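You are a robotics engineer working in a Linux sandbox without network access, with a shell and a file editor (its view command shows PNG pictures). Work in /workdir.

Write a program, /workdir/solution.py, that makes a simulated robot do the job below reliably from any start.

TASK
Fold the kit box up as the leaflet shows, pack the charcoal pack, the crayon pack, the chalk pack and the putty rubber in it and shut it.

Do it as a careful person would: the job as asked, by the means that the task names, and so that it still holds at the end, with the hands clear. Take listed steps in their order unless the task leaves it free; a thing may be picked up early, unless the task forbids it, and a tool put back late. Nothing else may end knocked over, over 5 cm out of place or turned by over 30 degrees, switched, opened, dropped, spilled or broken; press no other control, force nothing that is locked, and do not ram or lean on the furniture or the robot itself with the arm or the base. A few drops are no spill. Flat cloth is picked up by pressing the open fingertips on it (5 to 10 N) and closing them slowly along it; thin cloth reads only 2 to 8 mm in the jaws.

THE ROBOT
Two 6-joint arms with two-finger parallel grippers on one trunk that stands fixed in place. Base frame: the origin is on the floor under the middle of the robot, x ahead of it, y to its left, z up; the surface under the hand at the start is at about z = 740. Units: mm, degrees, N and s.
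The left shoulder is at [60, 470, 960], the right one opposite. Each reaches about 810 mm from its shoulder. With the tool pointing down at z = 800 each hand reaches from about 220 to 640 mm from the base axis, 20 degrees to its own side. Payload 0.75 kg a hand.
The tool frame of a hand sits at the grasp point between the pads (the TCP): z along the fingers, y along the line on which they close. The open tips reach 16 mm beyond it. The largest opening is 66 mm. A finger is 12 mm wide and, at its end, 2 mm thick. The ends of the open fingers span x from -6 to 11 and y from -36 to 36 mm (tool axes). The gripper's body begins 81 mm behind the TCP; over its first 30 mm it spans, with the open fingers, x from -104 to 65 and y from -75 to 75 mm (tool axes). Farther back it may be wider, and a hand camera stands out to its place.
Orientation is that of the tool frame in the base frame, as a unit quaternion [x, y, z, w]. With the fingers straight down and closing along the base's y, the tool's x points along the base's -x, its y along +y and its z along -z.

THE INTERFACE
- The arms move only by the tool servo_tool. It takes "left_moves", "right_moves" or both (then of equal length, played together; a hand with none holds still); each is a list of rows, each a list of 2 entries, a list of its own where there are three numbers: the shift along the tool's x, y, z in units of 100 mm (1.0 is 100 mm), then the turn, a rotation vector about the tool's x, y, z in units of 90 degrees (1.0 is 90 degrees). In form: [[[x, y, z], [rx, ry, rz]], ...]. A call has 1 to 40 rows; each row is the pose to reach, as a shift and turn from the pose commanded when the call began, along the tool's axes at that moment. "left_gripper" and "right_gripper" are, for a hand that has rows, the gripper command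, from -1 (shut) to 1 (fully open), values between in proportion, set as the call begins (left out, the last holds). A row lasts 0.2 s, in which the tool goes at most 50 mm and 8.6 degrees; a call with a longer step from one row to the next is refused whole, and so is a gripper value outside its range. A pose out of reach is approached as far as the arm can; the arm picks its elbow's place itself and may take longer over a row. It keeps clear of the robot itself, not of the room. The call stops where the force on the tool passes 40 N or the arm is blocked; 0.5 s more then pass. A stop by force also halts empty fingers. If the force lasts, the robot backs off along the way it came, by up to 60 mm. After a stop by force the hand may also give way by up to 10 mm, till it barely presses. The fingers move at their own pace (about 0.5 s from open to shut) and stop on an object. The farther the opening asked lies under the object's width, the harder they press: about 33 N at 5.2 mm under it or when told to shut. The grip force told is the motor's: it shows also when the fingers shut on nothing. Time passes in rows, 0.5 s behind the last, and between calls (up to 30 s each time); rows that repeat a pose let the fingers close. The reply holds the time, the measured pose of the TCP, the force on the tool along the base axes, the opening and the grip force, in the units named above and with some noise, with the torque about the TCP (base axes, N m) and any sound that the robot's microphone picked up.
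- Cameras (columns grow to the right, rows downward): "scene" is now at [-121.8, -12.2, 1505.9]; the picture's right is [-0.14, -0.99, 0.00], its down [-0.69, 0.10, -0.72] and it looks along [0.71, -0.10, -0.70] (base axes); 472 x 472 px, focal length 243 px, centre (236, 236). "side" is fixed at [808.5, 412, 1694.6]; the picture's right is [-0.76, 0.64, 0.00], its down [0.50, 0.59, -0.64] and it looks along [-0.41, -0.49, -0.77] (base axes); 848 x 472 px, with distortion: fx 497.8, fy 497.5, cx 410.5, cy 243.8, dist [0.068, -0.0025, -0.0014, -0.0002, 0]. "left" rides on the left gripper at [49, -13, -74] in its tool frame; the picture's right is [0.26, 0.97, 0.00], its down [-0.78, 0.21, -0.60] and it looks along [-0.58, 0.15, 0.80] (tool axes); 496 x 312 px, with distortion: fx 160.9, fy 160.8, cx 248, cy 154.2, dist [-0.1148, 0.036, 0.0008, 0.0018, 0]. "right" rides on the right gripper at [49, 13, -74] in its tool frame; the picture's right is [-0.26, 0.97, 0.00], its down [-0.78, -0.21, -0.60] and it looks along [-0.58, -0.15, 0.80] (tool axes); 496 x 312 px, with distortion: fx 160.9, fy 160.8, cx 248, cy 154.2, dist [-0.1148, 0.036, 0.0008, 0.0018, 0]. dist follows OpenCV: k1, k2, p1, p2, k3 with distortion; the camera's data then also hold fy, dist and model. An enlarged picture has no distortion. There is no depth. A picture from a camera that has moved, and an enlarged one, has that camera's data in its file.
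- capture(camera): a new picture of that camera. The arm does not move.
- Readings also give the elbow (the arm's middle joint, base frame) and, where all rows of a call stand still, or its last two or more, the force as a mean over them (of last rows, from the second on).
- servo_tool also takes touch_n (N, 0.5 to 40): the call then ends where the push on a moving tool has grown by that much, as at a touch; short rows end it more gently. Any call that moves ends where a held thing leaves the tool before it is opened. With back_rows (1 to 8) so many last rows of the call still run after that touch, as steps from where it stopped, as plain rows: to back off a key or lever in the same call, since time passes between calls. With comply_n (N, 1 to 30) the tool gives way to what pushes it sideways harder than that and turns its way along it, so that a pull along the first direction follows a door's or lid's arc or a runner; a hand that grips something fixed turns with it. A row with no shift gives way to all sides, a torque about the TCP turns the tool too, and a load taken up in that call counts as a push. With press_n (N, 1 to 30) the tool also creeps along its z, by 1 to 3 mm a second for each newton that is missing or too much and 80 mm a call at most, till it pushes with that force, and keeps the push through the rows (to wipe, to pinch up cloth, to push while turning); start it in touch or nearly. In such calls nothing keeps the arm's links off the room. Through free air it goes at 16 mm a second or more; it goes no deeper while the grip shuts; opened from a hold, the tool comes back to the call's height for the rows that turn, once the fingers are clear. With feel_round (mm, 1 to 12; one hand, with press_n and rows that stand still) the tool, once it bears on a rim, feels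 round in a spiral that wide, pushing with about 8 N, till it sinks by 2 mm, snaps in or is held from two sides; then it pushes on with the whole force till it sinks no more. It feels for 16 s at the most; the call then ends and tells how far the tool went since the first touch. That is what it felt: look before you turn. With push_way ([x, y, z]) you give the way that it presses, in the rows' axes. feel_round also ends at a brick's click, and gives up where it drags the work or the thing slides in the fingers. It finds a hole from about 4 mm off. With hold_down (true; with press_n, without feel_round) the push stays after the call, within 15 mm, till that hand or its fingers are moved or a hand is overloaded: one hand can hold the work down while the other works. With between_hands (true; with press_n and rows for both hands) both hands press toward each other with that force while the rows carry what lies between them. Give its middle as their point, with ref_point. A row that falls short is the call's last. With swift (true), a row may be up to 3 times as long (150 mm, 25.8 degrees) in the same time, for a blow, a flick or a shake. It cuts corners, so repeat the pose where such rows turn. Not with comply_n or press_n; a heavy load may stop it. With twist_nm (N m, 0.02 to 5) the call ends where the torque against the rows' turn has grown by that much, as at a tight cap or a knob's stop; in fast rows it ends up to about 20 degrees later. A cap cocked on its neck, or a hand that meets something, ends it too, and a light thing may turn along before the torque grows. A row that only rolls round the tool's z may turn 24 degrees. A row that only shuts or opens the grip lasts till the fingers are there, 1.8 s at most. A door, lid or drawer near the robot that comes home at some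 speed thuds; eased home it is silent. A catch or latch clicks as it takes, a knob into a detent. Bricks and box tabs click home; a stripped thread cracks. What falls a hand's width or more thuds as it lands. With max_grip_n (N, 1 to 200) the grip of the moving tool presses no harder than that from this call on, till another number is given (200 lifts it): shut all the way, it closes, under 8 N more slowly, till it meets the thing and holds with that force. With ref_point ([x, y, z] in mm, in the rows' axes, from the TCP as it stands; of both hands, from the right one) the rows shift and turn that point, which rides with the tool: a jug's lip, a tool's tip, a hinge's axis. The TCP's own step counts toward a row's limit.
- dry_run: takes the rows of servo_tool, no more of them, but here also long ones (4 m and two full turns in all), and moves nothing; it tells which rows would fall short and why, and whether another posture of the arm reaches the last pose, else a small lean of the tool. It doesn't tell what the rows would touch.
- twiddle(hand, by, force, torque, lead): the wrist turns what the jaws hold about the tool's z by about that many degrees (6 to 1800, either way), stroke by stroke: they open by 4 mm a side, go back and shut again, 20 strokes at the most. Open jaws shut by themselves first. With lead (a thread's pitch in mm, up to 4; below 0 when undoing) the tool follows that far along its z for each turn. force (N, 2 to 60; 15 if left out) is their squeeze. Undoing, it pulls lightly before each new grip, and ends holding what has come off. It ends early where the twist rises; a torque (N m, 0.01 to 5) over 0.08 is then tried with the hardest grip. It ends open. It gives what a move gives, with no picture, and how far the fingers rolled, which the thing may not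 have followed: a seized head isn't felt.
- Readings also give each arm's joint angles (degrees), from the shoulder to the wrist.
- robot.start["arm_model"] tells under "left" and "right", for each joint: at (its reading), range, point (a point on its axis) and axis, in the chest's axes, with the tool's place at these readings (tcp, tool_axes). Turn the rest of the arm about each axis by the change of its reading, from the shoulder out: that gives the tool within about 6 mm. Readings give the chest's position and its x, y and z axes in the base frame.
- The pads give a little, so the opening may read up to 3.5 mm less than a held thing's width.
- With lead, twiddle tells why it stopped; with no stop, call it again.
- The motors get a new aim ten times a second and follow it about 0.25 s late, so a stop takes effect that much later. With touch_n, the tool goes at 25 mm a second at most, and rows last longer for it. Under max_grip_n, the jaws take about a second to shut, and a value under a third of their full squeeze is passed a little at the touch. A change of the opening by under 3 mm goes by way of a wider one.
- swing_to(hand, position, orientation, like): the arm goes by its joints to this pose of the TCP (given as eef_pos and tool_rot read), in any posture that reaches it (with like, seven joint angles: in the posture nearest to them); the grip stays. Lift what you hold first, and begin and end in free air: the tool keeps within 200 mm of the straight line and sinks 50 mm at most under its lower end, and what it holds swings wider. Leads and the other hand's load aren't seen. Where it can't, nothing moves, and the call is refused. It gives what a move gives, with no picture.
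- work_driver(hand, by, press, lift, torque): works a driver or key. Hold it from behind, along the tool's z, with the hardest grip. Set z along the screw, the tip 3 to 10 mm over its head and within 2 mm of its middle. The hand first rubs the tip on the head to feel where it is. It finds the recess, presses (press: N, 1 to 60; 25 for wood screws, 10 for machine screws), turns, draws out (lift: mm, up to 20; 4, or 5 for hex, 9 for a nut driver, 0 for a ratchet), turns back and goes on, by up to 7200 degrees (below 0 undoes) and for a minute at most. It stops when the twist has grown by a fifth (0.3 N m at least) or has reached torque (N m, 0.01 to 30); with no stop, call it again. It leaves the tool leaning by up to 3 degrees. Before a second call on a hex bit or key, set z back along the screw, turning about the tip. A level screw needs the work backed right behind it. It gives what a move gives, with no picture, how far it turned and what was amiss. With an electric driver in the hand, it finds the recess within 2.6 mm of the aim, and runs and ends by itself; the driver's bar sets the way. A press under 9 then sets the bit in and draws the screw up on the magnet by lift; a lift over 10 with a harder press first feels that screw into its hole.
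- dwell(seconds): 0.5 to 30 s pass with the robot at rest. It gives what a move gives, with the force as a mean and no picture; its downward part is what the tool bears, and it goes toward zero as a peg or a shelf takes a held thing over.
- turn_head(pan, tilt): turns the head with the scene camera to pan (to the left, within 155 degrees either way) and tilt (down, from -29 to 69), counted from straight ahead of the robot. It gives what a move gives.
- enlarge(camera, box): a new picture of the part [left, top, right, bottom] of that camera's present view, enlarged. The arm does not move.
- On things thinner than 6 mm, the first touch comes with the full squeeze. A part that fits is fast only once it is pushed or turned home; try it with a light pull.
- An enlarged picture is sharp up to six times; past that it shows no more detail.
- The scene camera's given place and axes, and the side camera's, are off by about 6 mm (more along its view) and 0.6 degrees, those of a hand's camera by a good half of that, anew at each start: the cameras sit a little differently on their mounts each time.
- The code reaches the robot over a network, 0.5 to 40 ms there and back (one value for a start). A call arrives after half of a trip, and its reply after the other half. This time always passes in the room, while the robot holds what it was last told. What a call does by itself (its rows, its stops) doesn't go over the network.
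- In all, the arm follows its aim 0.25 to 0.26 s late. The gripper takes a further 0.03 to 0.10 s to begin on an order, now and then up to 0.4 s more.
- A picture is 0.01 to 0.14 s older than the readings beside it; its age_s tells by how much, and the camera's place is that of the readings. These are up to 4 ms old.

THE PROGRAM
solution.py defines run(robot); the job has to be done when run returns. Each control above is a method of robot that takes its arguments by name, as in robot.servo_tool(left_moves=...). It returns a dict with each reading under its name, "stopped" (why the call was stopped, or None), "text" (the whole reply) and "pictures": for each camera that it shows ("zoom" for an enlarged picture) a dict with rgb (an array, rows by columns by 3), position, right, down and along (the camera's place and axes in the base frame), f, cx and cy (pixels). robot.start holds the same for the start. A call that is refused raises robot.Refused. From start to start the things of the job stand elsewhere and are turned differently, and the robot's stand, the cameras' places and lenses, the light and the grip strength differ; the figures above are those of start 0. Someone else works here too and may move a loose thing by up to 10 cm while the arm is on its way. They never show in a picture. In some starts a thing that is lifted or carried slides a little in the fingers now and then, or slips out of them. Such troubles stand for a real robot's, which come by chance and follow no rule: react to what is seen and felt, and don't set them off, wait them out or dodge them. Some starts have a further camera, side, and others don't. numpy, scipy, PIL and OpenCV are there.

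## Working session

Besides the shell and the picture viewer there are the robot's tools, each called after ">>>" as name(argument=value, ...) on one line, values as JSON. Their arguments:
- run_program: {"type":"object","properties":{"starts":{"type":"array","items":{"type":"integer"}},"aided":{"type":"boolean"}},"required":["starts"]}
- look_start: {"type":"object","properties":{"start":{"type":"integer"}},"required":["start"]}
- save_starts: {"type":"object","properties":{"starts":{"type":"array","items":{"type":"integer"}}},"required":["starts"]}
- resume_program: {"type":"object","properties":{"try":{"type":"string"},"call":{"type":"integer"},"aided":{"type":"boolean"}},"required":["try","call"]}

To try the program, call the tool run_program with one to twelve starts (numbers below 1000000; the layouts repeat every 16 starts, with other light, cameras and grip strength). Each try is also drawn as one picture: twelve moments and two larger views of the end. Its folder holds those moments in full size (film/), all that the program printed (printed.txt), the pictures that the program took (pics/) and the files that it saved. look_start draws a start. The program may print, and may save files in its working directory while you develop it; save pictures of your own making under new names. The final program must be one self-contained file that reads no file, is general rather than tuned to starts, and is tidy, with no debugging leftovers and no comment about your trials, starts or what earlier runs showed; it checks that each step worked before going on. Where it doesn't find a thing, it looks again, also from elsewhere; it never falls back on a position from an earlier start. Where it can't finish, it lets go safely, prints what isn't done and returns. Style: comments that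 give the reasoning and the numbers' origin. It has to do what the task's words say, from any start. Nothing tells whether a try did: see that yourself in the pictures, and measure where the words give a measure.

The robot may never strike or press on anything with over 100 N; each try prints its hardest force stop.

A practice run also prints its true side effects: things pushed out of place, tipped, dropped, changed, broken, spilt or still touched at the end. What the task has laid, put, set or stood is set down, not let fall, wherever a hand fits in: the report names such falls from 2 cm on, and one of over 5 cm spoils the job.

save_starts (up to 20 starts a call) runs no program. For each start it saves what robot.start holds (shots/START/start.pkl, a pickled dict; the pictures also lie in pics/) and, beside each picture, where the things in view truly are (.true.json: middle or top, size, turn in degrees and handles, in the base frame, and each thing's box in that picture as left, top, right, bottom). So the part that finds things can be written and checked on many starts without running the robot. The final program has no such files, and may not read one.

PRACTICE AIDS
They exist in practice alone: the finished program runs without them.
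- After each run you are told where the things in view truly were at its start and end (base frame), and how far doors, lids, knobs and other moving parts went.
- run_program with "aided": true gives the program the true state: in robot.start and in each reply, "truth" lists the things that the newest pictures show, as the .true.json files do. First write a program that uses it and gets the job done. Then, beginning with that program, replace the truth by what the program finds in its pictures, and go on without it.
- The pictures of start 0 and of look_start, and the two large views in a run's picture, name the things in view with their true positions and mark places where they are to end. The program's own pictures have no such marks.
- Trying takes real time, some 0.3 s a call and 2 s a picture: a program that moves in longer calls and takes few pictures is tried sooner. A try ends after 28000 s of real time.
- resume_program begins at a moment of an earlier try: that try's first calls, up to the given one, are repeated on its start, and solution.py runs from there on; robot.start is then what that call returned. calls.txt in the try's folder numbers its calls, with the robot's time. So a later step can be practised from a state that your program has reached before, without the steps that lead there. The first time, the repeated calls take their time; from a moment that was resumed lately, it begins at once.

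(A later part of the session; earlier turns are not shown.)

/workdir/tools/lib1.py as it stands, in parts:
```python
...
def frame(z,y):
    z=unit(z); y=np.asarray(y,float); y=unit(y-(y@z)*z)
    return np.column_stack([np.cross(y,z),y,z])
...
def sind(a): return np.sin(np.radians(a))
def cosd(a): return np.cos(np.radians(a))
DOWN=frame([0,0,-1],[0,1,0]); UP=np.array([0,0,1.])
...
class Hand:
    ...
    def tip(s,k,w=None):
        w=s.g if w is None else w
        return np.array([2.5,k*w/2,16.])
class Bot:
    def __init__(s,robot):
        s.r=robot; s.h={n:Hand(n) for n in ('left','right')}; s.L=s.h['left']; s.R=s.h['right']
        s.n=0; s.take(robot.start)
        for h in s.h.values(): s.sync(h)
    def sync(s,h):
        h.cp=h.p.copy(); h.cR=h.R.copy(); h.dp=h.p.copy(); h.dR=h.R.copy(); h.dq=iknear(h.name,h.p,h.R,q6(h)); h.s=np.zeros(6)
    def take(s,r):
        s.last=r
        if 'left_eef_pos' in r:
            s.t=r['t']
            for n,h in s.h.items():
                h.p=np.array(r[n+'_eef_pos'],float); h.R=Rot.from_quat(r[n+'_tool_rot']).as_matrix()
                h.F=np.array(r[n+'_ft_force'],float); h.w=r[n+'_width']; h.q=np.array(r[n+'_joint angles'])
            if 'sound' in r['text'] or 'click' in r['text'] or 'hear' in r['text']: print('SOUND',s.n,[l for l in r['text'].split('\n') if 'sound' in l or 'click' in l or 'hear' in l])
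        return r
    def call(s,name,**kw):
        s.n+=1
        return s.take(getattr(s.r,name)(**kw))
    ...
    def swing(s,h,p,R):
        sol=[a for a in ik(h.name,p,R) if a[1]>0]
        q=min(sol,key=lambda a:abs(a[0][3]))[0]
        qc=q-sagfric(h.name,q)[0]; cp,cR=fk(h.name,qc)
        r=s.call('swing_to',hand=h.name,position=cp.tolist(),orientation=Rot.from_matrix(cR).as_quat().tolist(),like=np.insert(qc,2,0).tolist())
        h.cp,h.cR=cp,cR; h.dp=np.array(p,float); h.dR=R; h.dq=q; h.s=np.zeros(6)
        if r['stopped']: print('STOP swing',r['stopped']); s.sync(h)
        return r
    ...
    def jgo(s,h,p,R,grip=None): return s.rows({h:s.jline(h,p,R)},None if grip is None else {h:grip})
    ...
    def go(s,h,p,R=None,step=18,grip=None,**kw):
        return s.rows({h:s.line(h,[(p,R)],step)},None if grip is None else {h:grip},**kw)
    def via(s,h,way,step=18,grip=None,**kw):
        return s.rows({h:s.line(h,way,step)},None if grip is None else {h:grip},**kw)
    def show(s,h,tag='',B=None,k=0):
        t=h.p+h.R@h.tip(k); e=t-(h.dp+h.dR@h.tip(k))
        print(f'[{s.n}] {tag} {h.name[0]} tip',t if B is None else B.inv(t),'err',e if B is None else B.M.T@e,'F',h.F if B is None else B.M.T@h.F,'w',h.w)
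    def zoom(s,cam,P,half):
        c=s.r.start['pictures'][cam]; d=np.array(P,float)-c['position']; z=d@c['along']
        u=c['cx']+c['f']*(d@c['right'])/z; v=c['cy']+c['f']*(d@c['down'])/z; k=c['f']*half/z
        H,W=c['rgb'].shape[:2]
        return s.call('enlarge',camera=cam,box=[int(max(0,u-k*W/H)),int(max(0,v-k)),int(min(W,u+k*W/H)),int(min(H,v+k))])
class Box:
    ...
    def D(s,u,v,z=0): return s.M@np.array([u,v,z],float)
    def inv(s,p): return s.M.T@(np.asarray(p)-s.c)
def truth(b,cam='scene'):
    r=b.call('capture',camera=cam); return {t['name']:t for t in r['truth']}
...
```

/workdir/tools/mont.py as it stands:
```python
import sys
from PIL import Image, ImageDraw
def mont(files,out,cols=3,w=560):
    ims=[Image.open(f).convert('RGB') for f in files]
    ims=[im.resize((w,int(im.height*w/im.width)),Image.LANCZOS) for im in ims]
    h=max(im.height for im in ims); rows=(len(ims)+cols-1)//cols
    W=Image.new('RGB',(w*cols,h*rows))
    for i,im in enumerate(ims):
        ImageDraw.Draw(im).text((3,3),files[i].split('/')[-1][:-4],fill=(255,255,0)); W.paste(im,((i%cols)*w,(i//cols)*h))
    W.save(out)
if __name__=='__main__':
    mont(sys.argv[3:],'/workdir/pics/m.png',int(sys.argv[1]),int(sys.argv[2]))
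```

View /workdir/start0/pics/000_side.png

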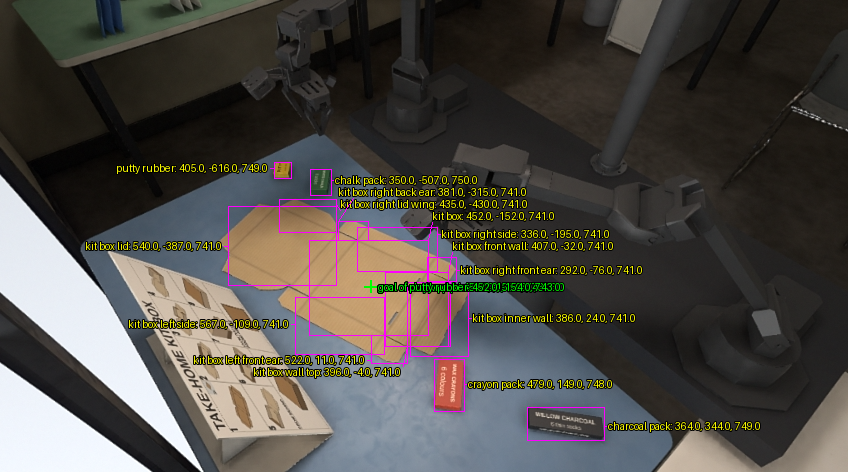

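```bash
cd /workdir && cat > tools/e7.py <<'E'
def ang(b,B):
    r=b.zoom('side',B.P(0,-130,30),110); T={t['name']:t for t in r['truth']}
    return {k[8:]:(round(t['now'])) for k,t in T.items() if 'now' in t},T.get('kit box',{}).get('centre'),T.get('kit box',{}).get('yaw'),T.get('kit box',{}).get('tilt')
def run(robot):
    b=Bot(robot); L,R=b.L,b.R
    T={t['name']:t for t in robot.start['truth']}; B=Box(T['kit box']['centre'],T['kit box']['yaw'])
    RR=frame(B.D(-0.2,-0.6,-1),B.D(-1,0.5,0)); RR=frame(RR[:,2],np.cross(RR[:,2],UP))
    b.swing(L,[380,350,900],DOWN)
    P=B.P(10,40,0)-RR@R.tip(0)
    b.swing(R,P+80*UP,RR); b.go(R,P+8*UP,grip=0); b.go(R,P-20*UP+B.D(4,6,0),step=4); b.show(R,'',B)
    T=truth(b); B=Box(T['kit box']['centre'],T['kit box']['yaw'])
    def RT(t): return frame(B.D(0,sind(t),-cosd(t)),B.D(0,-1,0))
    RL=RT(30); k=1; L.g=66
    at=lambda v,z,w=66,RL=RL: B.P(0,v,z)-RL@L.tip(k,w)
    b.jgo(L,at(-235,40),RL,grip=66)
    b.go(L,at(-222,8)); b.show(L,'',B,k)
    for i in range(12):
        z=L.p[2]; b.go(L,L.dp-1.5*UP)
        if i>1 and z-L.p[2]<0.4 and L.F[2]>6: break
    b.show(L,'low',B,k); z0=B.inv(L.p+L.R@L.tip(k))[2]
    p0=L.dp.copy(); Y=L.dR[:,1]
    for w in (54,44,36):
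        b.go(L,p0+UP*Y[2]*(66-w)/2,grip=w); b.show(L,'in',B,k)
    v0=B.inv(L.dp+L.dR@L.tip(k))[1]
    for dv,z in ((1,4),(3,8),(6,12),(12,16),(18,22)):
        b.go(L,at(v0+dv,z0+z,36),step=2); b.show(L,'up',B,k); print(ang(b,B))
    def arc(a,t,r=92,w=3): return (at(-101.5-r*cosd(a),z0+r*sind(a),w,RT(t)),RT(t))
    b.via(L,[arc(20,35,w=18)],grip=18); b.via(L,[arc(24,40)],grip=0); b.show(L,'pinch',B,k); print(ang(b,B))
    for a in (40,50,60,75,90):
        b.via(L,[arc(a,min(40,90-a))],step=8); b.show(L,str(a),B,k); print(ang(b,B))
    b.go(L,L.dp,grip=66); print('open',ang(b,B))
    b.go(L,L.dp+40*UP); print('free',ang(b,B))
    for s in (5,20):
        b.call('dwell',seconds=s); print('wait',ang(b,B))
E
cat tools/lib1.py tools/e7.py > solution.py && python tools/mock.py 4 | tail -5
```

```text
open ({'front wall': 0, 'wall top': 0, 'right lid wing': 0, 'right back ear': 0, 'inner wall': 0, 'lid': 0, 'left front ear': 0, 'back wall': 0, 'right front ear': 0, 'left side': 0}, [412.0, 35.0, 741.0], -165.0, 0)
free ({'front wall': 0, 'wall top': 0, 'right lid wing': 0, 'right back ear': 0, 'inner wall': 0, 'lid': 0, 'left front ear': 0, 'back wall': 0, 'right front ear': 0, 'left side': 0}, [412.0, 35.0, 741.0], -165.0, 0)
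wait ({'front wall': 0, 'wall top': 0, 'right lid wing': 0, 'right back ear': 0, 'inner wall': 0, 'lid': 0, 'left front ear': 0, 'back wall': 0, 'right front ear': 0, 'left side': 0}, [412.0, 35.0, 741.0], -165.0, 0)
wait ({'front wall': 0, 'wall top': 0, 'right lid wing': 0, 'right back ear': 0, 'inner wall': 0, 'lid': 0, 'left front ear': 0, 'back wall': 0, 'right front ear': 0, 'left side': 0}, [412.0, 35.0, 741.0], -165.0, 0)
mock ok, t= 36.3
```

>>> run_program(starts=[4], aided=true)

```text
start 4: the program ran to its end; ended at 63 s after 49 calls; force stops 0; side effects: kit box is still touched; picture: runs/015_start4/film.png
truly, at the start (base frame, mm): kit box middle [412.0, 35.0, 741.0], turned -165.0 degrees; charcoal pack middle [512.0, 430.0, 749.0], turned -65.0 degrees; kit box inside top [413.0, 33.0, 743.0], turned -165.0 degrees; crayon pack middle [650.0, 365.0, 748.0], turned 138.0 degrees; chalk pack middle [631.0, -557.0, 750.0], turned 45.0 degrees; putty rubber middle [500.0, -499.0, 749.0], turned 42.0 degrees; kit box front wall middle [378.0, 158.0, 741.0], turned to -0.0 degrees (shut 90.0, open 0.0); kit box wall top middle [370.0, 187.0, 741.0], turned to -0.0 degrees (shut 90.0, open 0.0); kit box right lid wing middle [371.0, -241.0, 741.0], turned to 0.0 degrees (shut 90.0, open 0.0); kit box right back ear middle [328.0, -121.0, 741.0], turned to 0.0 degrees (shut 90.0, open 0.0); kit box inner wall middle [362.0, 215.0, 741.0], turned to 0.0 degrees (shut 90.0, open 0.0); kit box lid middle [479.0, -207.0, 741.0], turned to 0.0 degrees (shut 90.0, open 0.0); kit box left front ear middle [497.0, 190.0, 741.0], turned to -0.0 degrees (shut 90.0, open 0.0); kit box back wall middle [447.0, -89.0, 741.0], turned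 to -0.0 degrees (shut 90.0, open 0.0); kit box right front ear middle [260.0, 125.0, 741.0], turned to -0.0 degrees (shut 90.0, open 0.0); kit box left side middle [531.0, 68.0, 741.0], turned to 0.0 degrees (shut 90.0, open 0.0)
truly, at the end (base frame, mm): kit box middle [420.0, 35.0, 741.0], turned -165.0 degrees; charcoal pack middle [512.0, 430.0, 749.0], turned -65.0 degrees; kit box inside top [420.0, 33.0, 743.0], turned -165.0 degrees; crayon pack middle [650.0, 365.0, 748.0], turned 138.0 degrees; chalk pack middle [631.0, -557.0, 750.0], turned 45.0 degrees; putty rubber middle [500.0, -499.0, 749.0], turned 42.0 degrees; kit box back wall middle [453.0, -89.0, 741.0], turned to 0.1 degrees (shut 90.0, open 0.0); kit box right side middle [301.0, 3.0, 742.0], turned to 0.4 degrees (shut 90.0, open 0.0); kit box right back ear middle [334.0, -121.0, 742.0], turned to 0.1 degrees (shut 90.0, open 0.0); kit box left side middle [539.0, 67.0, 742.0], turned to 0.2 degrees (shut 90.0, open 0.0); kit box left back ear middle [572.0, -56.0, 742.0], turned to 0.3 degrees (shut 90.0, open 0.0); kit box front wall middle [386.0, 159.0, 742.0], turned to 0.7 degrees (shut 90.0, open 0.0); kit box wall top middle [378.0, 187.0, 742.0], turned to 1.2 degrees (shut 90.0, open 0.0); kit box inner wall middle [371.0, 216.0, 744.0], turned to 1.2 degrees (shut 90.0, open 0.0); kit box lid middle [485.0, -208.0, 742.0], turned to -0.0 degrees (shut 90.0, open 0.0); kit box left front ear middle [505.0, 190.0, 742.0], turned to 0.2 degrees (shut 90.0, open 0.0)
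truly, parts that move: kit box front wall turns from 90 (shut) to 0 (open) degrees: -0 at the start, -0 to 1.5 on the way, 0.7 at the end; kit box wall top turns from 90 (shut) to 0 (open) degrees: -0 at the start, -0 to 1.6 on the way, 1.2 at the end; kit box right lid wing turns from 90 (shut) to 0 (open) degrees: 0 at the start, 0 to 0 on the way, 0 at the end; kit box right back ear turns from 90 (shut) to 0 (open) degrees: 0 at the start, 0 to 0.1 on the way, 0.1 at the end; kit box inner wall turns from 90 (shut) to 0 (open) degrees: 0 at the start, 0 to 1.4 on the way, 1.2 at the end; kit box lid turns from 90 (shut) to 0 (open) degrees: 0 at the start, 0 to 0 on the way, -0 at the end; kit box left front ear turns from 90 (shut) to 0 (open) degrees: -0 at the start, -0 to 0.2 on the way, 0.2 at the end; kit box back wall turns from 90 (shut) to 0 (open) degrees: -0 at the start, -0 to 0.1 on the way, 0.1 at the end
k ear': 0, 'left front ear': 0, 'left side': 0, 'left back ear': 0, 'right front ear': 0}, [420.0, 34.0, 741.0], -165.0, 0)
[32] 40 l tip [  -0.2 -172.1   57.2] err [-0.2 -1.3 -0.8] F [ 1.3 -1.9 -6.1] w 0.0
({'back wall': 0, 'inner wall': 1, 'wall top': 1, 'front wall': 1, 'right side': 0, 'right back ear': 0, 'left side': 0, 'left front ear': 0, 'left back ear': 0, 'right front ear': 0}, [420.0, 34.0, 741.0], -165.0, 0)
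[34] 50 l tip [  -0.6 -160.5   68.7] err [-0.6 -1.  -0.7] F [ 0.3 -0.9 -5.3] w 0.0
({'back wall': 0, 'inner wall': 1, 'wall top': 1, 'front wall': 1, 'right side': 0, 'right back ear': 0, 'left side': 0, 'left back ear': 0, 'left front ear': 0, 'right front ear': 0}, [420.0, 34.0, 741.0], -165.0, 0)
[36] 60 l tip [  -0.6 -146.8   78.1] err [-0.6 -0.6 -0.3] F [ 1.3 -1.7 -6.1] w 0.0
({'back wall': 0, 'wall top': 1, 'inner wall': 1, 'front wall': 1, 'right side': 0, 'right back ear': 0, 'left side': 0, 'left back ear': 0, 'left front ear': 0, 'right front ear': 0}, [420.0, 34.0, 741.0], -165.0, 0)
[38] 75 l tip [  -0.3 -124.9   86.9] err [-0.3 -1.  -0.3] F [ 5.3 -7.1  1.2] w 0.0
({'back wall': 0, 'front wall': 1, 'wall top': 1, 'inner wall': 1, 'right side': 0, 'right back ear': 0, 'left side': 0, 'left back ear': 0, 'left front ear': 0, 'right front ear': 0}, [420.0, 34.0, 741.0], -165.0, 0)
[40] 90 l tip [  -0.4 -101.1   89.5] err [-0.4 -1.1 -0.4] F [  5.  -10.3   0.2] w 0.0
({'back wall': 0, 'front wall': 1, 'wall top': 1, 'inner wall': 1, 'right side': 0, 'right back ear': 0, 'left side': 0, 'left back ear': 0, 'left front ear': 0, 'right front ear': 0}, [420.0, 34.0, 741.0], -165.0, 0)
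open ({'back wall': 0, 'front wall': 1, 'wall top': 1, 'inner wall': 1, 'right side': 0, 'right back ear': 0, 'left side': 0, 'left back ear': 0, 'left front ear': 0, 'right front ear': 0}, [420.0, 34.0, 741.0], -165.0, 0)
free ({'back wall': 0, 'right side': 0, 'right back ear': 0, 'left side': 0, 'front wall': 1, 'left back ear': 0, 'wall top': 1, 'inner wall': 1, 'left front ear': 0, 'right front ear': 0}, [420.0, 34.0, 741.0], -165.0, 0)
wait ({'back wall': 0, 'right side': 0, 'right back ear': 0, 'left side': 0, 'left back ear': 0, 'front wall': 1, 'wall top': 1, 'inner wall': 1, 'left front ear': 0, 'lid': 0}, [420.0, 35.0, 741.0], -165.0, 0)
wait ({'back wall': 0, 'right side': 0, 'right back ear': 0, 'left side': 0, 'left back ear': 0, 'front wall': 1, 'wall top': 1, 'inner wall': 1, 'lid': 0, 'left front ear': 0}, [420.0, 35.0, 741.0], -165.0, 0)
```

```bash
cd /workdir && cut -c1-150 runs/015_start4/printed.txt | head -24; ls runs/015_start4/pics | head -30
```

```text
[4]  r tip [ 7.4 38.2  0.6] err [-6.6 -7.8 20.6] F [ 1.3  0.1 18.2] w 0.0
[7]  l tip [   0.4 -223.     9. ] err [ 0.4 -1.   1. ] F [ 4.3 -5.   4.5] w 65.8
[15] low l tip [  -0.7 -221.1   -2.1] err [-0.7  0.9  1.9] F [ 4.9 -8.1 10.7] w 65.8
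[16] in l tip [  -1.8 -216.1   -2.1] err [-1.8  0.7  1.9] F [ 2.8 -6.5  7.3] w 54.0
[17] in l tip [  -4.8 -213.5   -2. ] err [-4.8 -1.   2. ] F [  2.8 -10.4  12.4] w 44.8
[18] in l tip [  -5.6 -211.2   -2.3] err [-5.6 -2.2  1.7] F [  2.4 -11.2  11.9] w 36.8
[19] up l tip [  -2.  -211.3   -0.5] err [-2.  -3.3 -2.4] F [-0.4 -3.3 -5.5] w 36.1
({'inner wall': 0, 'wall top': 0, 'back wall': 0, 'front wall': 0, 'right side': 0, 'right back ear': 0, 'left front ear': 0, 'left side': 0, 'left ba
[21] up l tip [  -2.3 -210.9    3. ] err [-2.3 -4.9 -2.9] F [-0.8 -4.9 -5.6] w 36.6
({'inner wall': 0, 'wall top': 1, 'back wall': 0, 'front wall': 1, 'right side': 0, 'right back ear': 0, 'left front ear': 0, 'left side': 0, 'left ba
[23] up l tip [  -2.5 -210.5    5.3] err [-2.5 -7.5 -4.6] F [-0.1 -9.  -5.3] w 37.2
({'inner wall': 1, 'wall top': 2, 'back wall': 0, 'front wall': 2, 'right side': 0, 'right back ear': 0, 'left front ear': 0, 'left side': 0, 'left ba
[25] up l tip [  -0.1 -197.6   13.1] err [-0.1 -0.6 -0.9] F [ 0.8 -0.9 -5.1] w 35.7
({'inner wall': 1, 'wall top': 1, 'back wall': 0, 'front wall': 1, 'right side': 0, 'right back ear': 0, 'left front ear': 0, 'left side': 0, 'left ba
[27] up l tip [   0.3 -191.9   19. ] err [ 0.3 -0.9 -1. ] F [ 1.4 -0.9 -5.3] w 35.7
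({'inner wall': 1, 'wall top': 1, 'back wall': 0, 'front wall': 1, 'right side': 0, 'right back ear': 0, 'left front ear': 0, 'left side': 0, 'left ba
[30] pinch l tip [   0.6 -184.7   35.9] err [ 0.6 -0.3 -0.4] F [-0.6  2.4  2.5] w 0.0
({'inner wall': 1, 'wall top': 1, 'back wall': 0, 'front wall': 1, 'right side': 0, 'right back ear': 0, 'left front ear': 0, 'left side': 0, 'left ba
[32] 40 l tip [  -0.2 -172.1   57.2] err [-0.2 -1.3 -0.8] F [ 1.3 -1.9 -6.1] w 0.0
({'back wall': 0, 'inner wall': 1, 'wall top': 1, 'front wall': 1, 'right side': 0, 'right back ear': 0, 'left side': 0, 'left front ear': 0, 'left ba
[34] 50 l tip [  -0.6 -160.5   68.7] err [-0.6 -1.  -0.7] F [ 0.3 -0.9 -5.3] w 0.0
({'back wall': 0, 'inner wall': 1, 'wall top': 1, 'front wall': 1, 'right side': 0, 'right back ear': 0, 'left side': 0, 'left back ear': 0, 'left fro
[36] 60 l tip [  -0.6 -146.8   78.1] err [-0.6 -0.6 -0.3] F [ 1.3 -1.7 -6.1] w 0.0
({'back wall': 0, 'wall top': 1, 'inner wall': 1, 'front wall': 1, 'right side': 0, 'right back ear': 0, 'left side': 0, 'left back ear': 0, 'left fro
000_left.json
000_left.png
000_right.json
000_right.png
000_scene.json
000_scene.png
000_side.json
000_side.png
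006_scene.json
006_scene.png
023_zoom.json
023_zoom.png
025_zoom.json
025_zoom.png
027_zoom.json
027_zoom.png
030_zoom.json
030_zoom.png
032_zoom.json
032_zoom.png
035_zoom.json
035_zoom.png
037_zoom.json
037_zoom.png
040_zoom.json
040_zoom.png
042_zoom.json
042_zoom.png
044_zoom.json
044_zoom.png
```

```bash
cd /workdir && python tools/mont.py 2 800 runs/015_start4/pics/0{23,25,27,30}_zoom.png
```

```text
(no output)
```

View /workdir/pics/m.png

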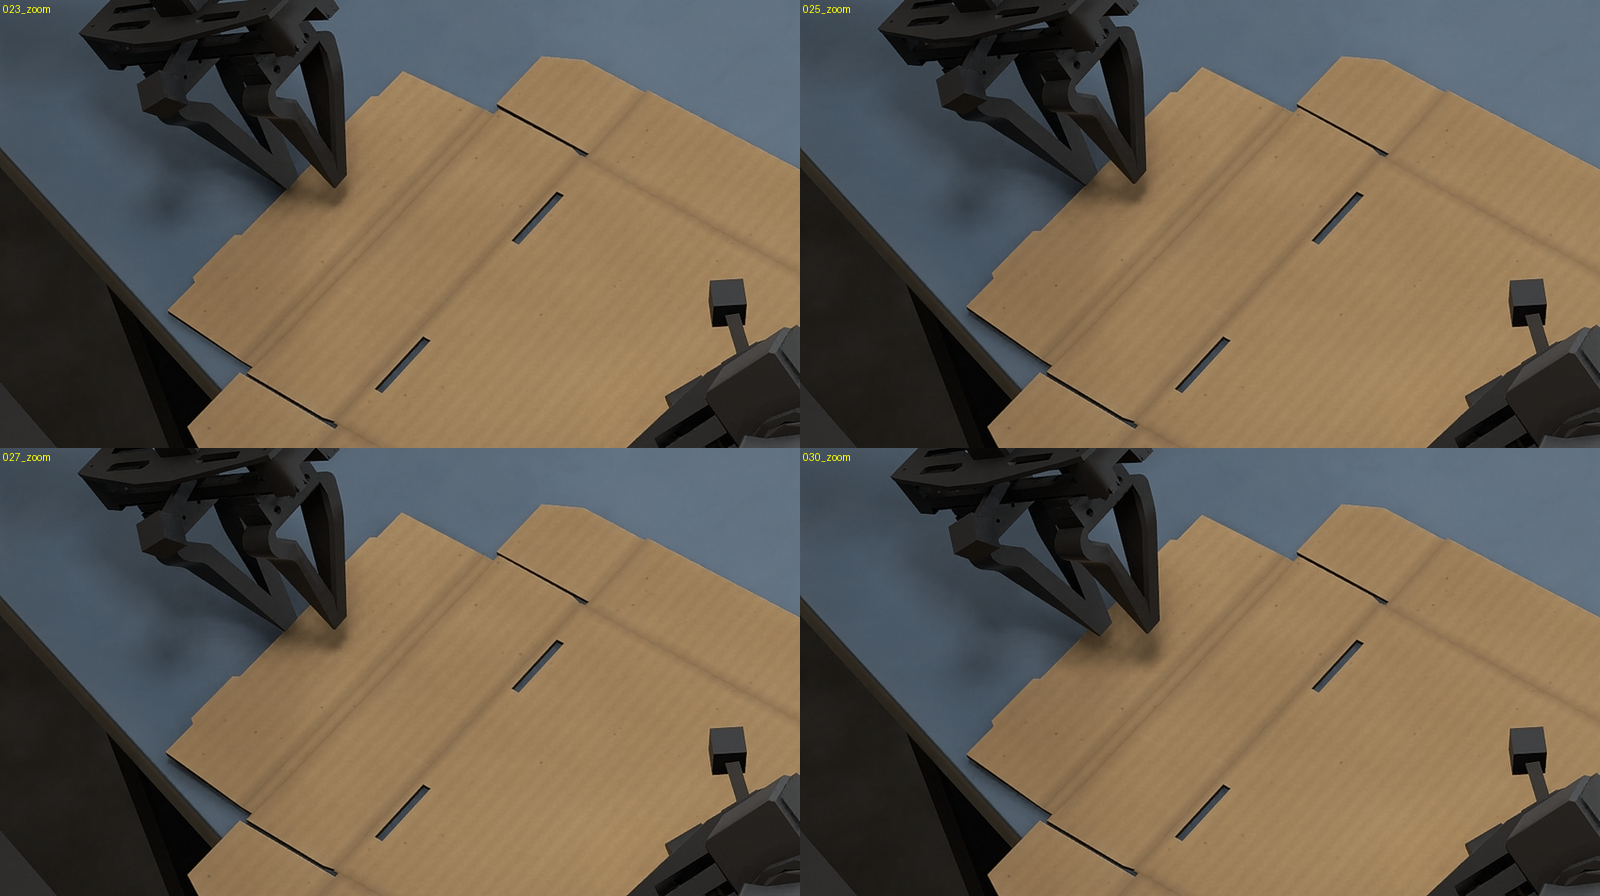

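```bash
cd /workdir && head -30 runs/015_start4/calls.txt | cut -c1-200; python - <<'E'
import re
s=open('tools/lib1.py').read()
s=s.replace("""        for h in s.h.values(): s.sync(h)
    def sync""","""        for h in s.h.values(): s.sync(h)
        s.states={}
    def resume(s,run,n):
        st=pickle.load(open(f'/workdir/runs/{run}/states.pkl','rb')); s.states={k:v for k,v in st.items() if k<=n}
        for k,h in s.h.items(): h.__dict__.update(st[n][k])
        s.n=n
    def keep(s):
        import copy
        s.states[s.n]={k:copy.deepcopy(h.__dict__) for k,h in s.h.items()}
        pickle.dump(s.states,open('states.pkl','wb'))
    def sync""")
s=s.replace("""        s.n+=1
        return""","""        s.keep(); s.n+=1
        return""")
open('tools/lib1.py','w').write(s)
s=open('tools/e7.py').read()
s=s.replace("""    for dv,z in ((1,4),(3,8),(6,12),(12,16),(18,22)):""","""    for dv,z in ((0,4),(0,7),(0,9)):
        b.go(L,at(v0+dv,z0+z,36),step=2); b.show(L,'up',B,k); print(ang(b,B))
    b.go(L,at(v0-18,z0+9,36),step=4); print('let go',ang(b,B))
    b.go(L,at(v0-18,z0-2,36),step=3); b.show(L,'down',B,k)
    p0=L.dp.copy()
    for w in (26,16,8):
        b.go(L,p0+UP*Y[2]*(36-w)/2,grip=w); b.show(L,'in',B,k); print(ang(b,B))
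    b.go(L,at(v0+8,z0,8),step=2); b.show(L,'in',B,k); print(ang(b,B))
    for dv,z in ((12,12),(18,22)):""").replace("at(v0+dv,z0+z,36),step=2); b.show(L,'up',B,k); print(ang(b,B))\n    def arc","at(v0+dv,z0+z,18),step=2,grip=18); b.show(L,'up',B,k); print(ang(b,B))\n    def arc")
s=s.replace("if 'now' in t}","if 'now' in t and abs(t['now'])>.5}")
s=s.replace("for w in (26,16,8):","for w in (26,):").replace("b.go(L,at(v0+8,z0,8),step=2)","b.go(L,at(v0+6,z0+1,26),step=2)")
open('tools/e7.py','w').write(s)
E
cat tools/lib1.py tools/e7.py > solution.py && python tools/mock.py 4 | tail -1
```

```text
1 1.6 s swing_to
2 3.3 s swing_to
3 4.6 s servo_tool
4 6.7 s servo_tool
5 6.7 s capture
6 9.2 s servo_tool
7 10.2 s servo_tool
8 10.9 s servo_tool
9 11.6 s servo_tool
10 12.3 s servo_tool
11 13.0 s servo_tool
12 13.7 s servo_tool
13 14.5 s servo_tool
14 15.2 s servo_tool
15 15.9 s servo_tool
16 16.8 s servo_tool
17 18.0 s servo_tool
18 19.3 s servo_tool
19 20.6 s servo_tool
20 20.6 s enlarge
21 21.7 s servo_tool
22 21.7 s enlarge
23 22.9 s servo_tool
24 22.9 s enlarge
25 24.2 s servo_tool
26 24.2 s enlarge
27 25.7 s servo_tool
28 25.7 s enlarge
29 26.7 s servo_tool
30 27.6 s servo_tool
mock ok, t= 42.09999999999999
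```

>>> run_program(starts=[4], aided=true)

```text
start 4: the program ran to its end; ended at 69 s after 56 calls; force stops 1, the hardest at 42 N; side effects: kit box is still touched; picture: runs/016_start4/film.png
truly, at the start (base frame, mm): kit box middle [412.0, 35.0, 741.0], turned -165.0 degrees; charcoal pack middle [512.0, 430.0, 749.0], turned -65.0 degrees; kit box inside top [413.0, 33.0, 743.0], turned -165.0 degrees; crayon pack middle [650.0, 365.0, 748.0], turned 138.0 degrees; chalk pack middle [631.0, -557.0, 750.0], turned 45.0 degrees; putty rubber middle [500.0, -499.0, 749.0], turned 42.0 degrees; kit box front wall middle [378.0, 158.0, 741.0], turned to -0.0 degrees (shut 90.0, open 0.0); kit box wall top middle [370.0, 187.0, 741.0], turned to -0.0 degrees (shut 90.0, open 0.0); kit box right lid wing middle [371.0, -241.0, 741.0], turned to 0.0 degrees (shut 90.0, open 0.0); kit box right back ear middle [328.0, -121.0, 741.0], turned to 0.0 degrees (shut 90.0, open 0.0); kit box inner wall middle [362.0, 215.0, 741.0], turned to 0.0 degrees (shut 90.0, open 0.0); kit box lid middle [479.0, -207.0, 741.0], turned to 0.0 degrees (shut 90.0, open 0.0); kit box left front ear middle [497.0, 190.0, 741.0], turned to -0.0 degrees (shut 90.0, open 0.0); kit box back wall middle [447.0, -89.0, 741.0], turned to -0.0 degrees (shut 90.0, open 0.0); kit box right front ear middle [260.0, 125.0, 741.0], turned to -0.0 degrees (shut 90.0, open 0.0); kit box left side middle [531.0, 68.0, 741.0], turned to 0.0 degrees (shut 90.0, open 0.0)
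truly, at the end (base frame, mm): kit box middle [419.0, 35.0, 741.0], turned -165.0 degrees; charcoal pack middle [512.0, 430.0, 749.0], turned -65.0 degrees; kit box inside top [419.0, 34.0, 743.0], turned -165.0 degrees; crayon pack middle [650.0, 365.0, 748.0], turned 138.0 degrees; chalk pack middle [631.0, -557.0, 750.0], turned 45.0 degrees; putty rubber middle [500.0, -499.0, 749.0], turned 42.0 degrees; kit box back wall middle [453.0, -89.0, 741.0], turned to 0.0 degrees (shut 90.0, open 0.0); kit box right side middle [300.0, 3.0, 742.0], turned to 0.4 degrees (shut 90.0, open 0.0); kit box right back ear middle [334.0, -120.0, 742.0], turned to 0.1 degrees (shut 90.0, open 0.0); kit box left side middle [538.0, 67.0, 742.0], turned to 0.1 degrees (shut 90.0, open 0.0); kit box left back ear middle [571.0, -56.0, 742.0], turned to 0.2 degrees (shut 90.0, open 0.0); kit box front wall middle [385.0, 159.0, 742.0], turned to 0.6 degrees (shut 90.0, open 0.0); kit box wall top middle [378.0, 188.0, 742.0], turned to 1.0 degrees (shut 90.0, open 0.0); kit box inner wall middle [370.0, 216.0, 743.0], turned to 0.8 degrees (shut 90.0, open 0.0); kit box lid middle [485.0, -207.0, 741.0], turned to -0.0 degrees (shut 90.0, open 0.0); kit box left front ear middle [504.0, 190.0, 742.0], turned to 0.1 degrees (shut 90.0, open 0.0)
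truly, parts that move: kit box front wall turns from 90 (shut) to 0 (open) degrees: -0 at the start, -0 to 1.7 on the way, 0.6 at the end; kit box wall top turns from 90 (shut) to 0 (open) degrees: -0 at the start, -0 to 1 on the way, 1 at the end; kit box right lid wing turns from 90 (shut) to 0 (open) degrees: 0 at the start, 0 to 0 on the way, 0 at the end; kit box right back ear turns from 90 (shut) to 0 (open) degrees: 0 at the start, 0 to 0.1 on the way, 0.1 at the end; kit box inner wall turns from 90 (shut) to 0 (open) degrees: 0 at the start, 0 to 0.8 on the way, 0.8 at the end; kit box lid turns from 90 (shut) to 0 (open) degrees: 0 at the start, 0 to 0 on the way, -0 at the end; kit box left front ear turns from 90 (shut) to 0 (open) degrees: -0 at the start, -0 to 0.2 on the way, 0.1 at the end; kit box back wall turns from 90 (shut) to 0 (open) degrees: -0 at the start, -0 to 0.1 on the way, 0 at the end
 [-5.3  0.9 -7.9] w 36.8
({'inner wall': 1, 'wall top': 1, 'front wall': 2}, [419.0, 35.0, 741.0], -165.0, 0)
let go ({'inner wall': 1, 'wall top': 1, 'front wall': 1}, [419.0, 35.0, 741.0], -165.0, 0)
[27] down l tip [  -0.7 -228.2   -2.4] err [-0.7 -1.2  1.6] F [ 7.4 -7.3 13.4] w 35.8
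[28] in l tip [  -0.2 -224.5   -2.5] err [-0.2 -1.8  1.4] F [  9.1 -10.9  17.3] w 26.4
({'inner wall': 1, 'wall top': 1, 'front wall': 1}, [419.0, 35.0, 741.0], -165.0, 0)
STOP 30 stopped in row 6 (left hand): the force on the tool passed its limit at 42 N (the readings are from after the stop); the commanded pose is now the measured one
[30] in l tip [  -1.3 -222.1   -1. ] err [0. 0. 0.] F [-1.3  0.9 -0.1] w 27.4
({'inner wall': 1, 'wall top': 1, 'front wall': 1}, [419.0, 35.0, 741.0], -165.0, 0)
[32] up l tip [  -1.9 -196.5   13.2] err [-2.   0.6  3.2] F [ 0.2 -1.1 -5.4] w 17.5
({'inner wall': 1, 'wall top': 1, 'front wall': 1}, [419.0, 35.0, 741.0], -165.0, 0)
[34] up l tip [  -2.4 -190.5   23.5] err [-2.6  0.6  3.5] F [ 0.4 -1.9 -4.5] w 17.5
({'inner wall': 1, 'wall top': 1, 'front wall': 1}, [419.0, 35.0, 741.0], -165.0, 0)
[37] pinch l tip [  -1.2 -184.2   40.1] err [-1.2  0.2  3.6] F [-1.9  2.2  3.8] w 0.2
({'inner wall': 1, 'wall top': 1, 'front wall': 1}, [419.0, 35.0, 741.0], -165.0, 0)
[39] 40 l tip [  -1.5 -171.    62. ] err [-1.5 -0.2  3.9] F [ 0.2 -1.9 -5.2] w 0.2
({'inner wall': 1, 'wall top': 1, 'front wall': 1}, [419.0, 35.0, 741.0], -165.0, 0)
[41] 50 l tip [  -2.  -158.7   73. ] err [-2.   0.8  3.5] F [ 0.2 -1.3 -4.8] w 0.2
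({'inner wall': 1, 'wall top': 1, 'front wall': 1}, [419.0, 35.0, 741.0], -165.0, 0)
[43] 60 l tip [  -1.3 -145.2   82.6] err [-1.3  1.   4.2] F [ 0.3 -0.8 -5.8] w 0.2
({'wall top': 1, 'inner wall': 1, 'front wall': 1}, [419.0, 35.0, 741.0], -165.0, 0)
[45] 75 l tip [  -1.4 -123.9   92.4] err [-1.4 -0.   5.1] F [ 4.  -7.1  0.4] w 0.2
({'front wall': 1, 'wall top': 1, 'inner wall': 1}, [419.0, 35.0, 741.0], -165.0, 0)
[47] 90 l tip [  -2.1 -100.1   94.4] err [-2.1 -0.1  4.4] F [ 4.8 -9.6  0.6] w 0.2
({'front wall': 1, 'wall top': 1, 'inner wall': 1}, [419.0, 35.0, 741.0], -165.0, 0)
open ({'front wall': 1, 'wall top': 1, 'inner wall': 1}, [419.0, 35.0, 741.0], -165.0, 0)
free ({'front wall': 1, 'wall top': 1, 'inner wall': 1}, [419.0, 35.0, 741.0], -165.0, 0)
wait ({'front wall': 1, 'wall top': 1, 'inner wall': 1}, [419.0, 35.0, 741.0], -165.0, 0)
wait ({'front wall': 1, 'wall top': 1, 'inner wall': 1}, [419.0, 35.0, 741.0], -165.0, 0)
```

```bash
cd /workdir && cut -c1-150 runs/016_start4/printed.txt | head -14; python - <<'E'
import glob
print(sorted(glob.glob('runs/016_start4/pics/*zoom.png'))[:7])
E
python tools/mont.py 3 560 $(ls runs/016_start4/pics/*zoom.png | head -6)
```

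```text
[4]  r tip [ 7.2 38.5  0.6] err [-6.8 -7.5 20.6] F [ 2.8  1.  18.7] w 0.0
[7]  l tip [   0.1 -222.8    8.5] err [ 0.1 -0.8  0.5] F [ 4.1 -5.   4.5] w 65.8
[15] low l tip [  -0.6 -220.6   -2. ] err [-0.6  1.4  2. ] F [ 5.2 -8.4 10.8] w 65.8
[16] in l tip [  -0.1 -216.    -2.1] err [-0.1  0.8  1.9] F [ 4.3 -8.8 12. ] w 54.5
[17] in l tip [  -3.6 -213.5   -1.9] err [-3.6 -1.   2.1] F [  3.2 -10.1  11.8] w 44.9
[18] in l tip [  -4.4 -211.5   -2.3] err [-4.4 -2.5  1.7] F [  5.4 -13.2  13.4] w 36.7
[19] up l tip [  -1.7 -211.6   -0.4] err [-1.7 -2.6 -2.4] F [-1.7 -0.7 -6. ] w 36.6
({}, [418.0, 35.0, 741.0], -165.0, 0)
[21] up l tip [  -2.1 -211.3    1.5] err [-2.1 -2.3 -3.5] F [-3.9 -0.2 -6.7] w 36.9
({'front wall': 1}, [418.0, 35.0, 741.0], -165.0, 0)
[23] up l tip [  -2.  -211.3    4.1] err [-2.  -2.3 -3. ] F [-5.3  0.9 -7.9] w 36.8
({'inner wall': 1, 'wall top': 1, 'front wall': 2}, [419.0, 35.0, 741.0], -165.0, 0)
let go ({'inner wall': 1, 'wall top': 1, 'front wall': 1}, [419.0, 35.0, 741.0], -165.0, 0)
[27] down l tip [  -0.7 -228.2   -2.4] err [-0.7 -1.2  1.6] F [ 7.4 -7.3 13.4] w 35.8
['runs/016_start4/pics/023_zoom.png', 'runs/016_start4/pics/025_zoom.png', 'runs/016_start4/pics/027_zoom.png', 'runs/016_start4/pics/030_zoom.png', 'runs/016_start4/pics/033_zoom.png', 'runs/016_start4/pics/035_zoom.png', 'runs/016_start4/pics/038_zoom.png']
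```

View /workdir/pics/m.png

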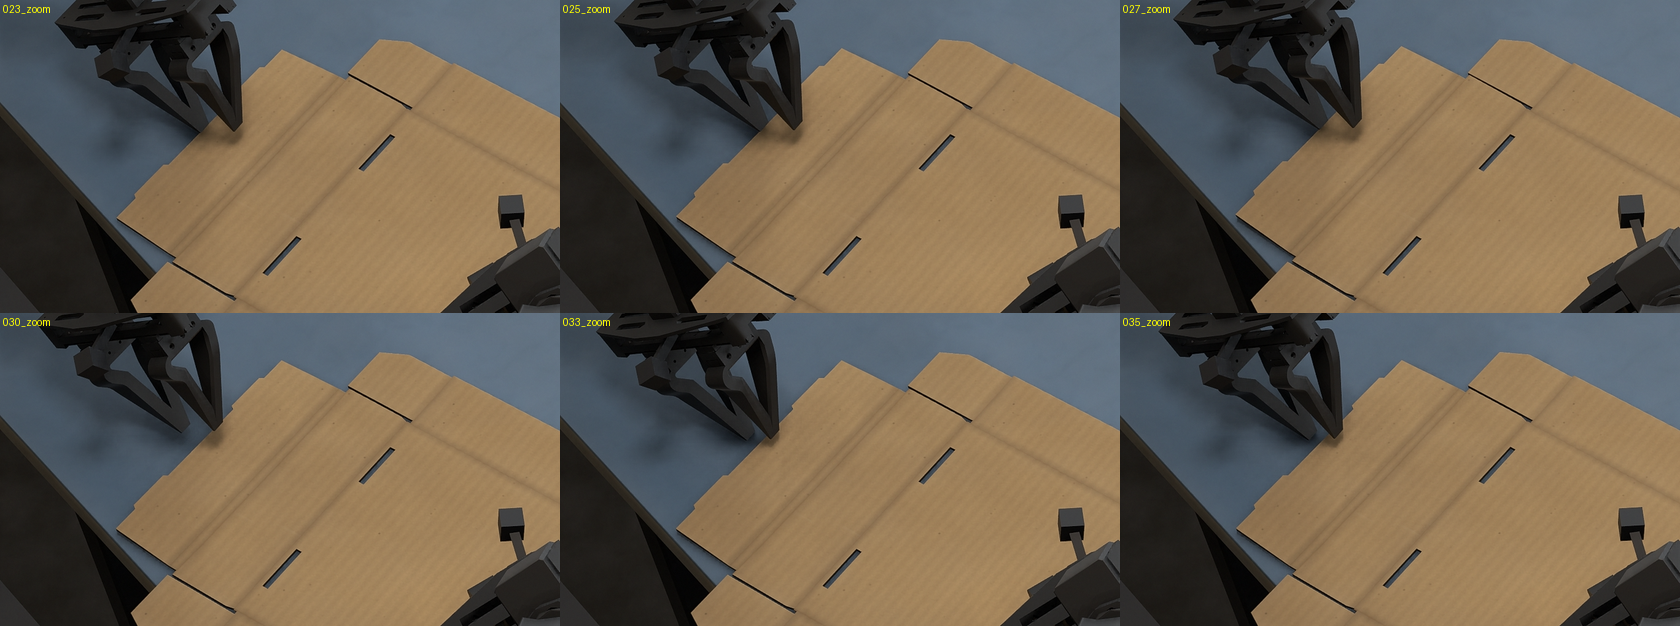

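```bash
cd /workdir && cat > tools/e8.py <<'E'
def ang(b,B):
    r=b.zoom('side',B.P(0,-130,30),110); T={t['name']:t for t in r['truth']}
    return {k[8:]:(round(t['now'])) for k,t in T.items() if 'now' in t and abs(t['now'])>.5},T.get('kit box',{}).get('centre'),T.get('kit box',{}).get('yaw'),T.get('kit box',{}).get('tilt')
def run(robot):
    b=Bot(robot); L,R=b.L,b.R; b.resume('016_start4',24)
    B=Box((419,35),-165)
    def RT(t): return frame(B.D(0,sind(t),-cosd(t)),B.D(0,-1,0))
    RL=RT(30); k=1
    at=lambda v,z,w=66,RL=RL: B.P(0,v,z)-RL@L.tip(k,w)
    z0=-2
    b.go(L,at(-222,6),grip=66); b.go(L,at(-222,-3),step=2); b.show(L,'low',B,k)
    p0=L.dp.copy(); Y=L.dR[:,1]
    for w in (54,44,36):
        b.go(L,p0+UP*Y[2]*(66-w)/2,grip=w); b.show(L,'in',B,k)
    v0=B.inv(L.dp+L.dR@L.tip(k))[1]
    for dv,z in ((0,6),(1,12),(4,18),(8,24)):
        b.go(L,at(v0+dv,z0+z,36),step=2); b.show(L,'up',B,k); print(ang(b,B))
    def arc(a,t,r=92,w=3): return (at(-101.5-r*cosd(a),z0+r*sind(a),w,RT(t)),RT(t))
    b.via(L,[arc(20,35,w=18,r=97)],grip=18); b.via(L,[arc(24,40)],grip=0); b.show(L,'pinch',B,k); print(ang(b,B))
    if L.w<1: return
    for a in (50,70,90):
        b.via(L,[arc(a,min(40,90-a))],step=8); b.show(L,str(a),B,k); print(ang(b,B))
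    b.go(L,L.dp,grip=66); print('open',ang(b,B))
    b.go(L,L.dp+40*UP); print('free',ang(b,B))
    for s in (5,20):
        b.call('dwell',seconds=s); print('wait',ang(b,B))
E
cat tools/lib1.py tools/e8.py > solution.py; sed -n 22,26p runs/016_start4/calls.txt
```

```text
22 21.6 s enlarge
23 22.3 s servo_tool
24 22.3 s enlarge
25 23.8 s servo_tool
26 23.9 s enlarge
```

>>> resume_program(try="016_start4", call=24, aided=true)

```text
start 4: the program crashed; ended at 28 s after 6 calls; force stops 1, the hardest at 40 N; side effects: kit box is still touched; kit box inner is still touched; picture: runs/017_start4/film.png
truly, at the start (base frame, mm): kit box middle [412.0, 35.0, 741.0], turned -165.0 degrees; charcoal pack middle [512.0, 430.0, 749.0], turned -65.0 degrees; kit box inside top [413.0, 33.0, 743.0], turned -165.0 degrees; crayon pack middle [650.0, 365.0, 748.0], turned 138.0 degrees; chalk pack middle [631.0, -557.0, 750.0], turned 45.0 degrees; putty rubber middle [500.0, -499.0, 749.0], turned 42.0 degrees; kit box front wall middle [378.0, 158.0, 741.0], turned to -0.0 degrees (shut 90.0, open 0.0); kit box wall top middle [370.0, 187.0, 741.0], turned to -0.0 degrees (shut 90.0, open 0.0); kit box right lid wing middle [371.0, -241.0, 741.0], turned to 0.0 degrees (shut 90.0, open 0.0); kit box right back ear middle [328.0, -121.0, 741.0], turned to 0.0 degrees (shut 90.0, open 0.0); kit box inner wall middle [362.0, 215.0, 741.0], turned to 0.0 degrees (shut 90.0, open 0.0); kit box lid middle [479.0, -207.0, 741.0], turned to 0.0 degrees (shut 90.0, open 0.0); kit box left front ear middle [497.0, 190.0, 741.0], turned to -0.0 degrees (shut 90.0, open 0.0); kit box back wall middle [447.0, -89.0, 741.0], turned to -0.0 degrees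 (shut 90.0, open 0.0); kit box right front ear middle [260.0, 125.0, 741.0], turned to -0.0 degrees (shut 90.0, open 0.0); kit box left side middle [531.0, 68.0, 741.0], turned to 0.0 degrees (shut 90.0, open 0.0)
truly, at the end (base frame, mm): kit box middle [424.0, 33.0, 742.0], turned -165.0 degrees; charcoal pack middle [512.0, 430.0, 749.0], turned -65.0 degrees; kit box inside top [425.0, 31.0, 743.0], turned -165.0 degrees; crayon pack middle [650.0, 365.0, 748.0], turned 138.0 degrees; chalk pack middle [631.0, -557.0, 750.0], turned 45.0 degrees; putty rubber middle [500.0, -499.0, 749.0], turned 42.0 degrees; kit box inner wall middle [375.0, 213.0, 752.0], turned to 1.9 degrees (shut 90.0, open 0.0); kit box wall top middle [383.0, 185.0, 748.0], turned to 2.3 degrees (shut 90.0, open 0.0); kit box back wall middle [458.0, -91.0, 741.0], turned to 0.2 degrees (shut 90.0, open 0.0); kit box front wall middle [391.0, 156.0, 745.0], turned to 5.2 degrees (shut 90.0, open 0.0); kit box right side middle [305.0, 0.0, 742.0], turned to 0.4 degrees (shut 90.0, open 0.0); kit box right back ear middle [339.0, -123.0, 742.0], turned to 0.2 degrees (shut 90.0, open 0.0); kit box left front ear middle [510.0, 188.0, 742.0], turned to 0.2 degrees (shut 90.0, open 0.0); kit box left side middle [543.0, 65.0, 742.0], turned to 0.2 degrees (shut 90.0, open 0.0); kit box left back ear middle [576.0, -58.0, 742.0], turned to 0.2 degrees (shut 90.0, open 0.0); kit box right front ear middle [272.0, 124.0, 742.0], turned to -0.0 degrees (shut 90.0, open 0.0)
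truly, parts that move: kit box front wall turns from 90 (shut) to 0 (open) degrees: -0 at the start, -0 to 5.2 on the way, 5.2 at the end; kit box wall top turns from 90 (shut) to 0 (open) degrees: -0 at the start, -0 to 2.3 on the way, 2.3 at the end; kit box right lid wing turns from 90 (shut) to 0 (open) degrees: 0 at the start, 0 to 0 on the way, 0 at the end; kit box right back ear turns from 90 (shut) to 0 (open) degrees: 0 at the start, 0 to 0.2 on the way, 0.2 at the end; kit box inner wall turns from 90 (shut) to 0 (open) degrees: 0 at the start, 0 to 1.9 on the way, 1.9 at the end; kit box lid turns from 90 (shut) to 0 (open) degrees: 0 at the start, 0 to 0 on the way, -0 at the end; kit box left front ear turns from 90 (shut) to 0 (open) degrees: -0 at the start, -0 to 0.2 on the way, 0.2 at the end; kit box back wall turns from 90 (shut) to 0 (open) degrees: -0 at the start, -0 to 0.2 on the way, 0.2 at the end
[26] low l tip [  -0.9 -221.4   -2.1] err [-0.9  0.6  0.9] F [ 3.5 -5.4  7.1] w 65.8
[27] in l tip [  -2.3 -215.8   -2. ] err [-2.3  1.   1. ] F [ 1.3 -2.7  3.9] w 54.1
[28] in l tip [  -2.6 -213.    -2.1] err [-2.6 -0.5  0.9] F [ 3.1 -7.7  6.9] w 44.9
STOP 29 stopped in row 1 (right hand): the force on the tool passed its limit at 40 N (the readings are from after the stop); the commanded pose is now the measured one
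[29] in l tip [  -3.4 -211.    -2. ] err [0. 0. 0.] F [ 0.7 -0.1 -1.8] w 35.7
[30] up l tip [  -3.8 -209.5    8.7] err [-3.6  1.6  4.7] F [-5.9  3.5 -6.2] w 36.0
Traceback (most recent call last):
  File "solution.py", line 184, in run
    b.go(L,at(v0+dv,z0+z,36),step=2); b.show(L,'up',B,k); print(ang(b,B))
                                                                ~~~^^^^^
  File "solution.py", line 169, in ang
    r=b.zoom('side',B.P(0,-130,30),110); T={t['name']:t for t in r['truth']}
  File "solution.py", line 148, in zoom
    c=s.r.start['pictures'][cam]; d=np.array(P,float)-c['position']; z=d@c['along']
      ~~~~~~~~~~~~~~~~~~~~~^^^^^
KeyError: 'side'
```

```bash
cd /workdir && tail -3 runs/017_start4/calls.txt; python - <<'E'
s=open('tools/lib1.py').read()
s=s.replace("c=s.r.start['pictures'][cam]; d=","c=s.cams[cam]; d=")
s=s.replace("        s.states={}\n","        s.states={}; s.cams=robot.start['pictures']\n")
s=s.replace("        s.n=n\n","        s.n=n; s.cams={}\n        import json\n        for c in ('scene','side','left','right'):\n            s.cams[c]=json.load(open(f'/workdir/runs/{run}/pics/000_{c}.json')) if __import__('os').path.exists(f'/workdir/runs/{run}/pics/000_{c}.json') else None\n")
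print(open('runs/016_start4/pics/000_side.json').read())
E
ls runs/017_start4 runs/017_start4/pics; python -c "
import pickle;print(sorted(pickle.load(open('runs/017_start4/states.pkl','rb'))))"
```

```text
28 26.2 s servo_tool
29 26.9 s servo_tool
30 28.2 s servo_tool
{"position": [-30.6, -752.2, 2039.9], "right": [0.7429, -0.6694, 0.0], "down": [-0.5407, -0.6, -0.5896], "along": [0.3947, 0.438, -0.8077], "f": 638.5, "cx": 410.5, "cy": 243.8, "fy": 638.1, "dist": [0.068, -0.0025, -0.0014, -0.0002, 0], "model": "radial", "age_s": 0.124}
runs/017_start4:
calls.txt
film
film.png
log.pkl
pics
printed.txt
solution.py
states.pkl

runs/017_start4/pics:
028_zoom.json
028_zoom.png
[0, 1, 2, 3, 4, 5, 6, 7, 8, 9, 10, 11, 12, 13, 14, 15, 16, 17, 18, 19, 20, 21, 22, 23, 24, 25, 26, 27, 28, 29]
```

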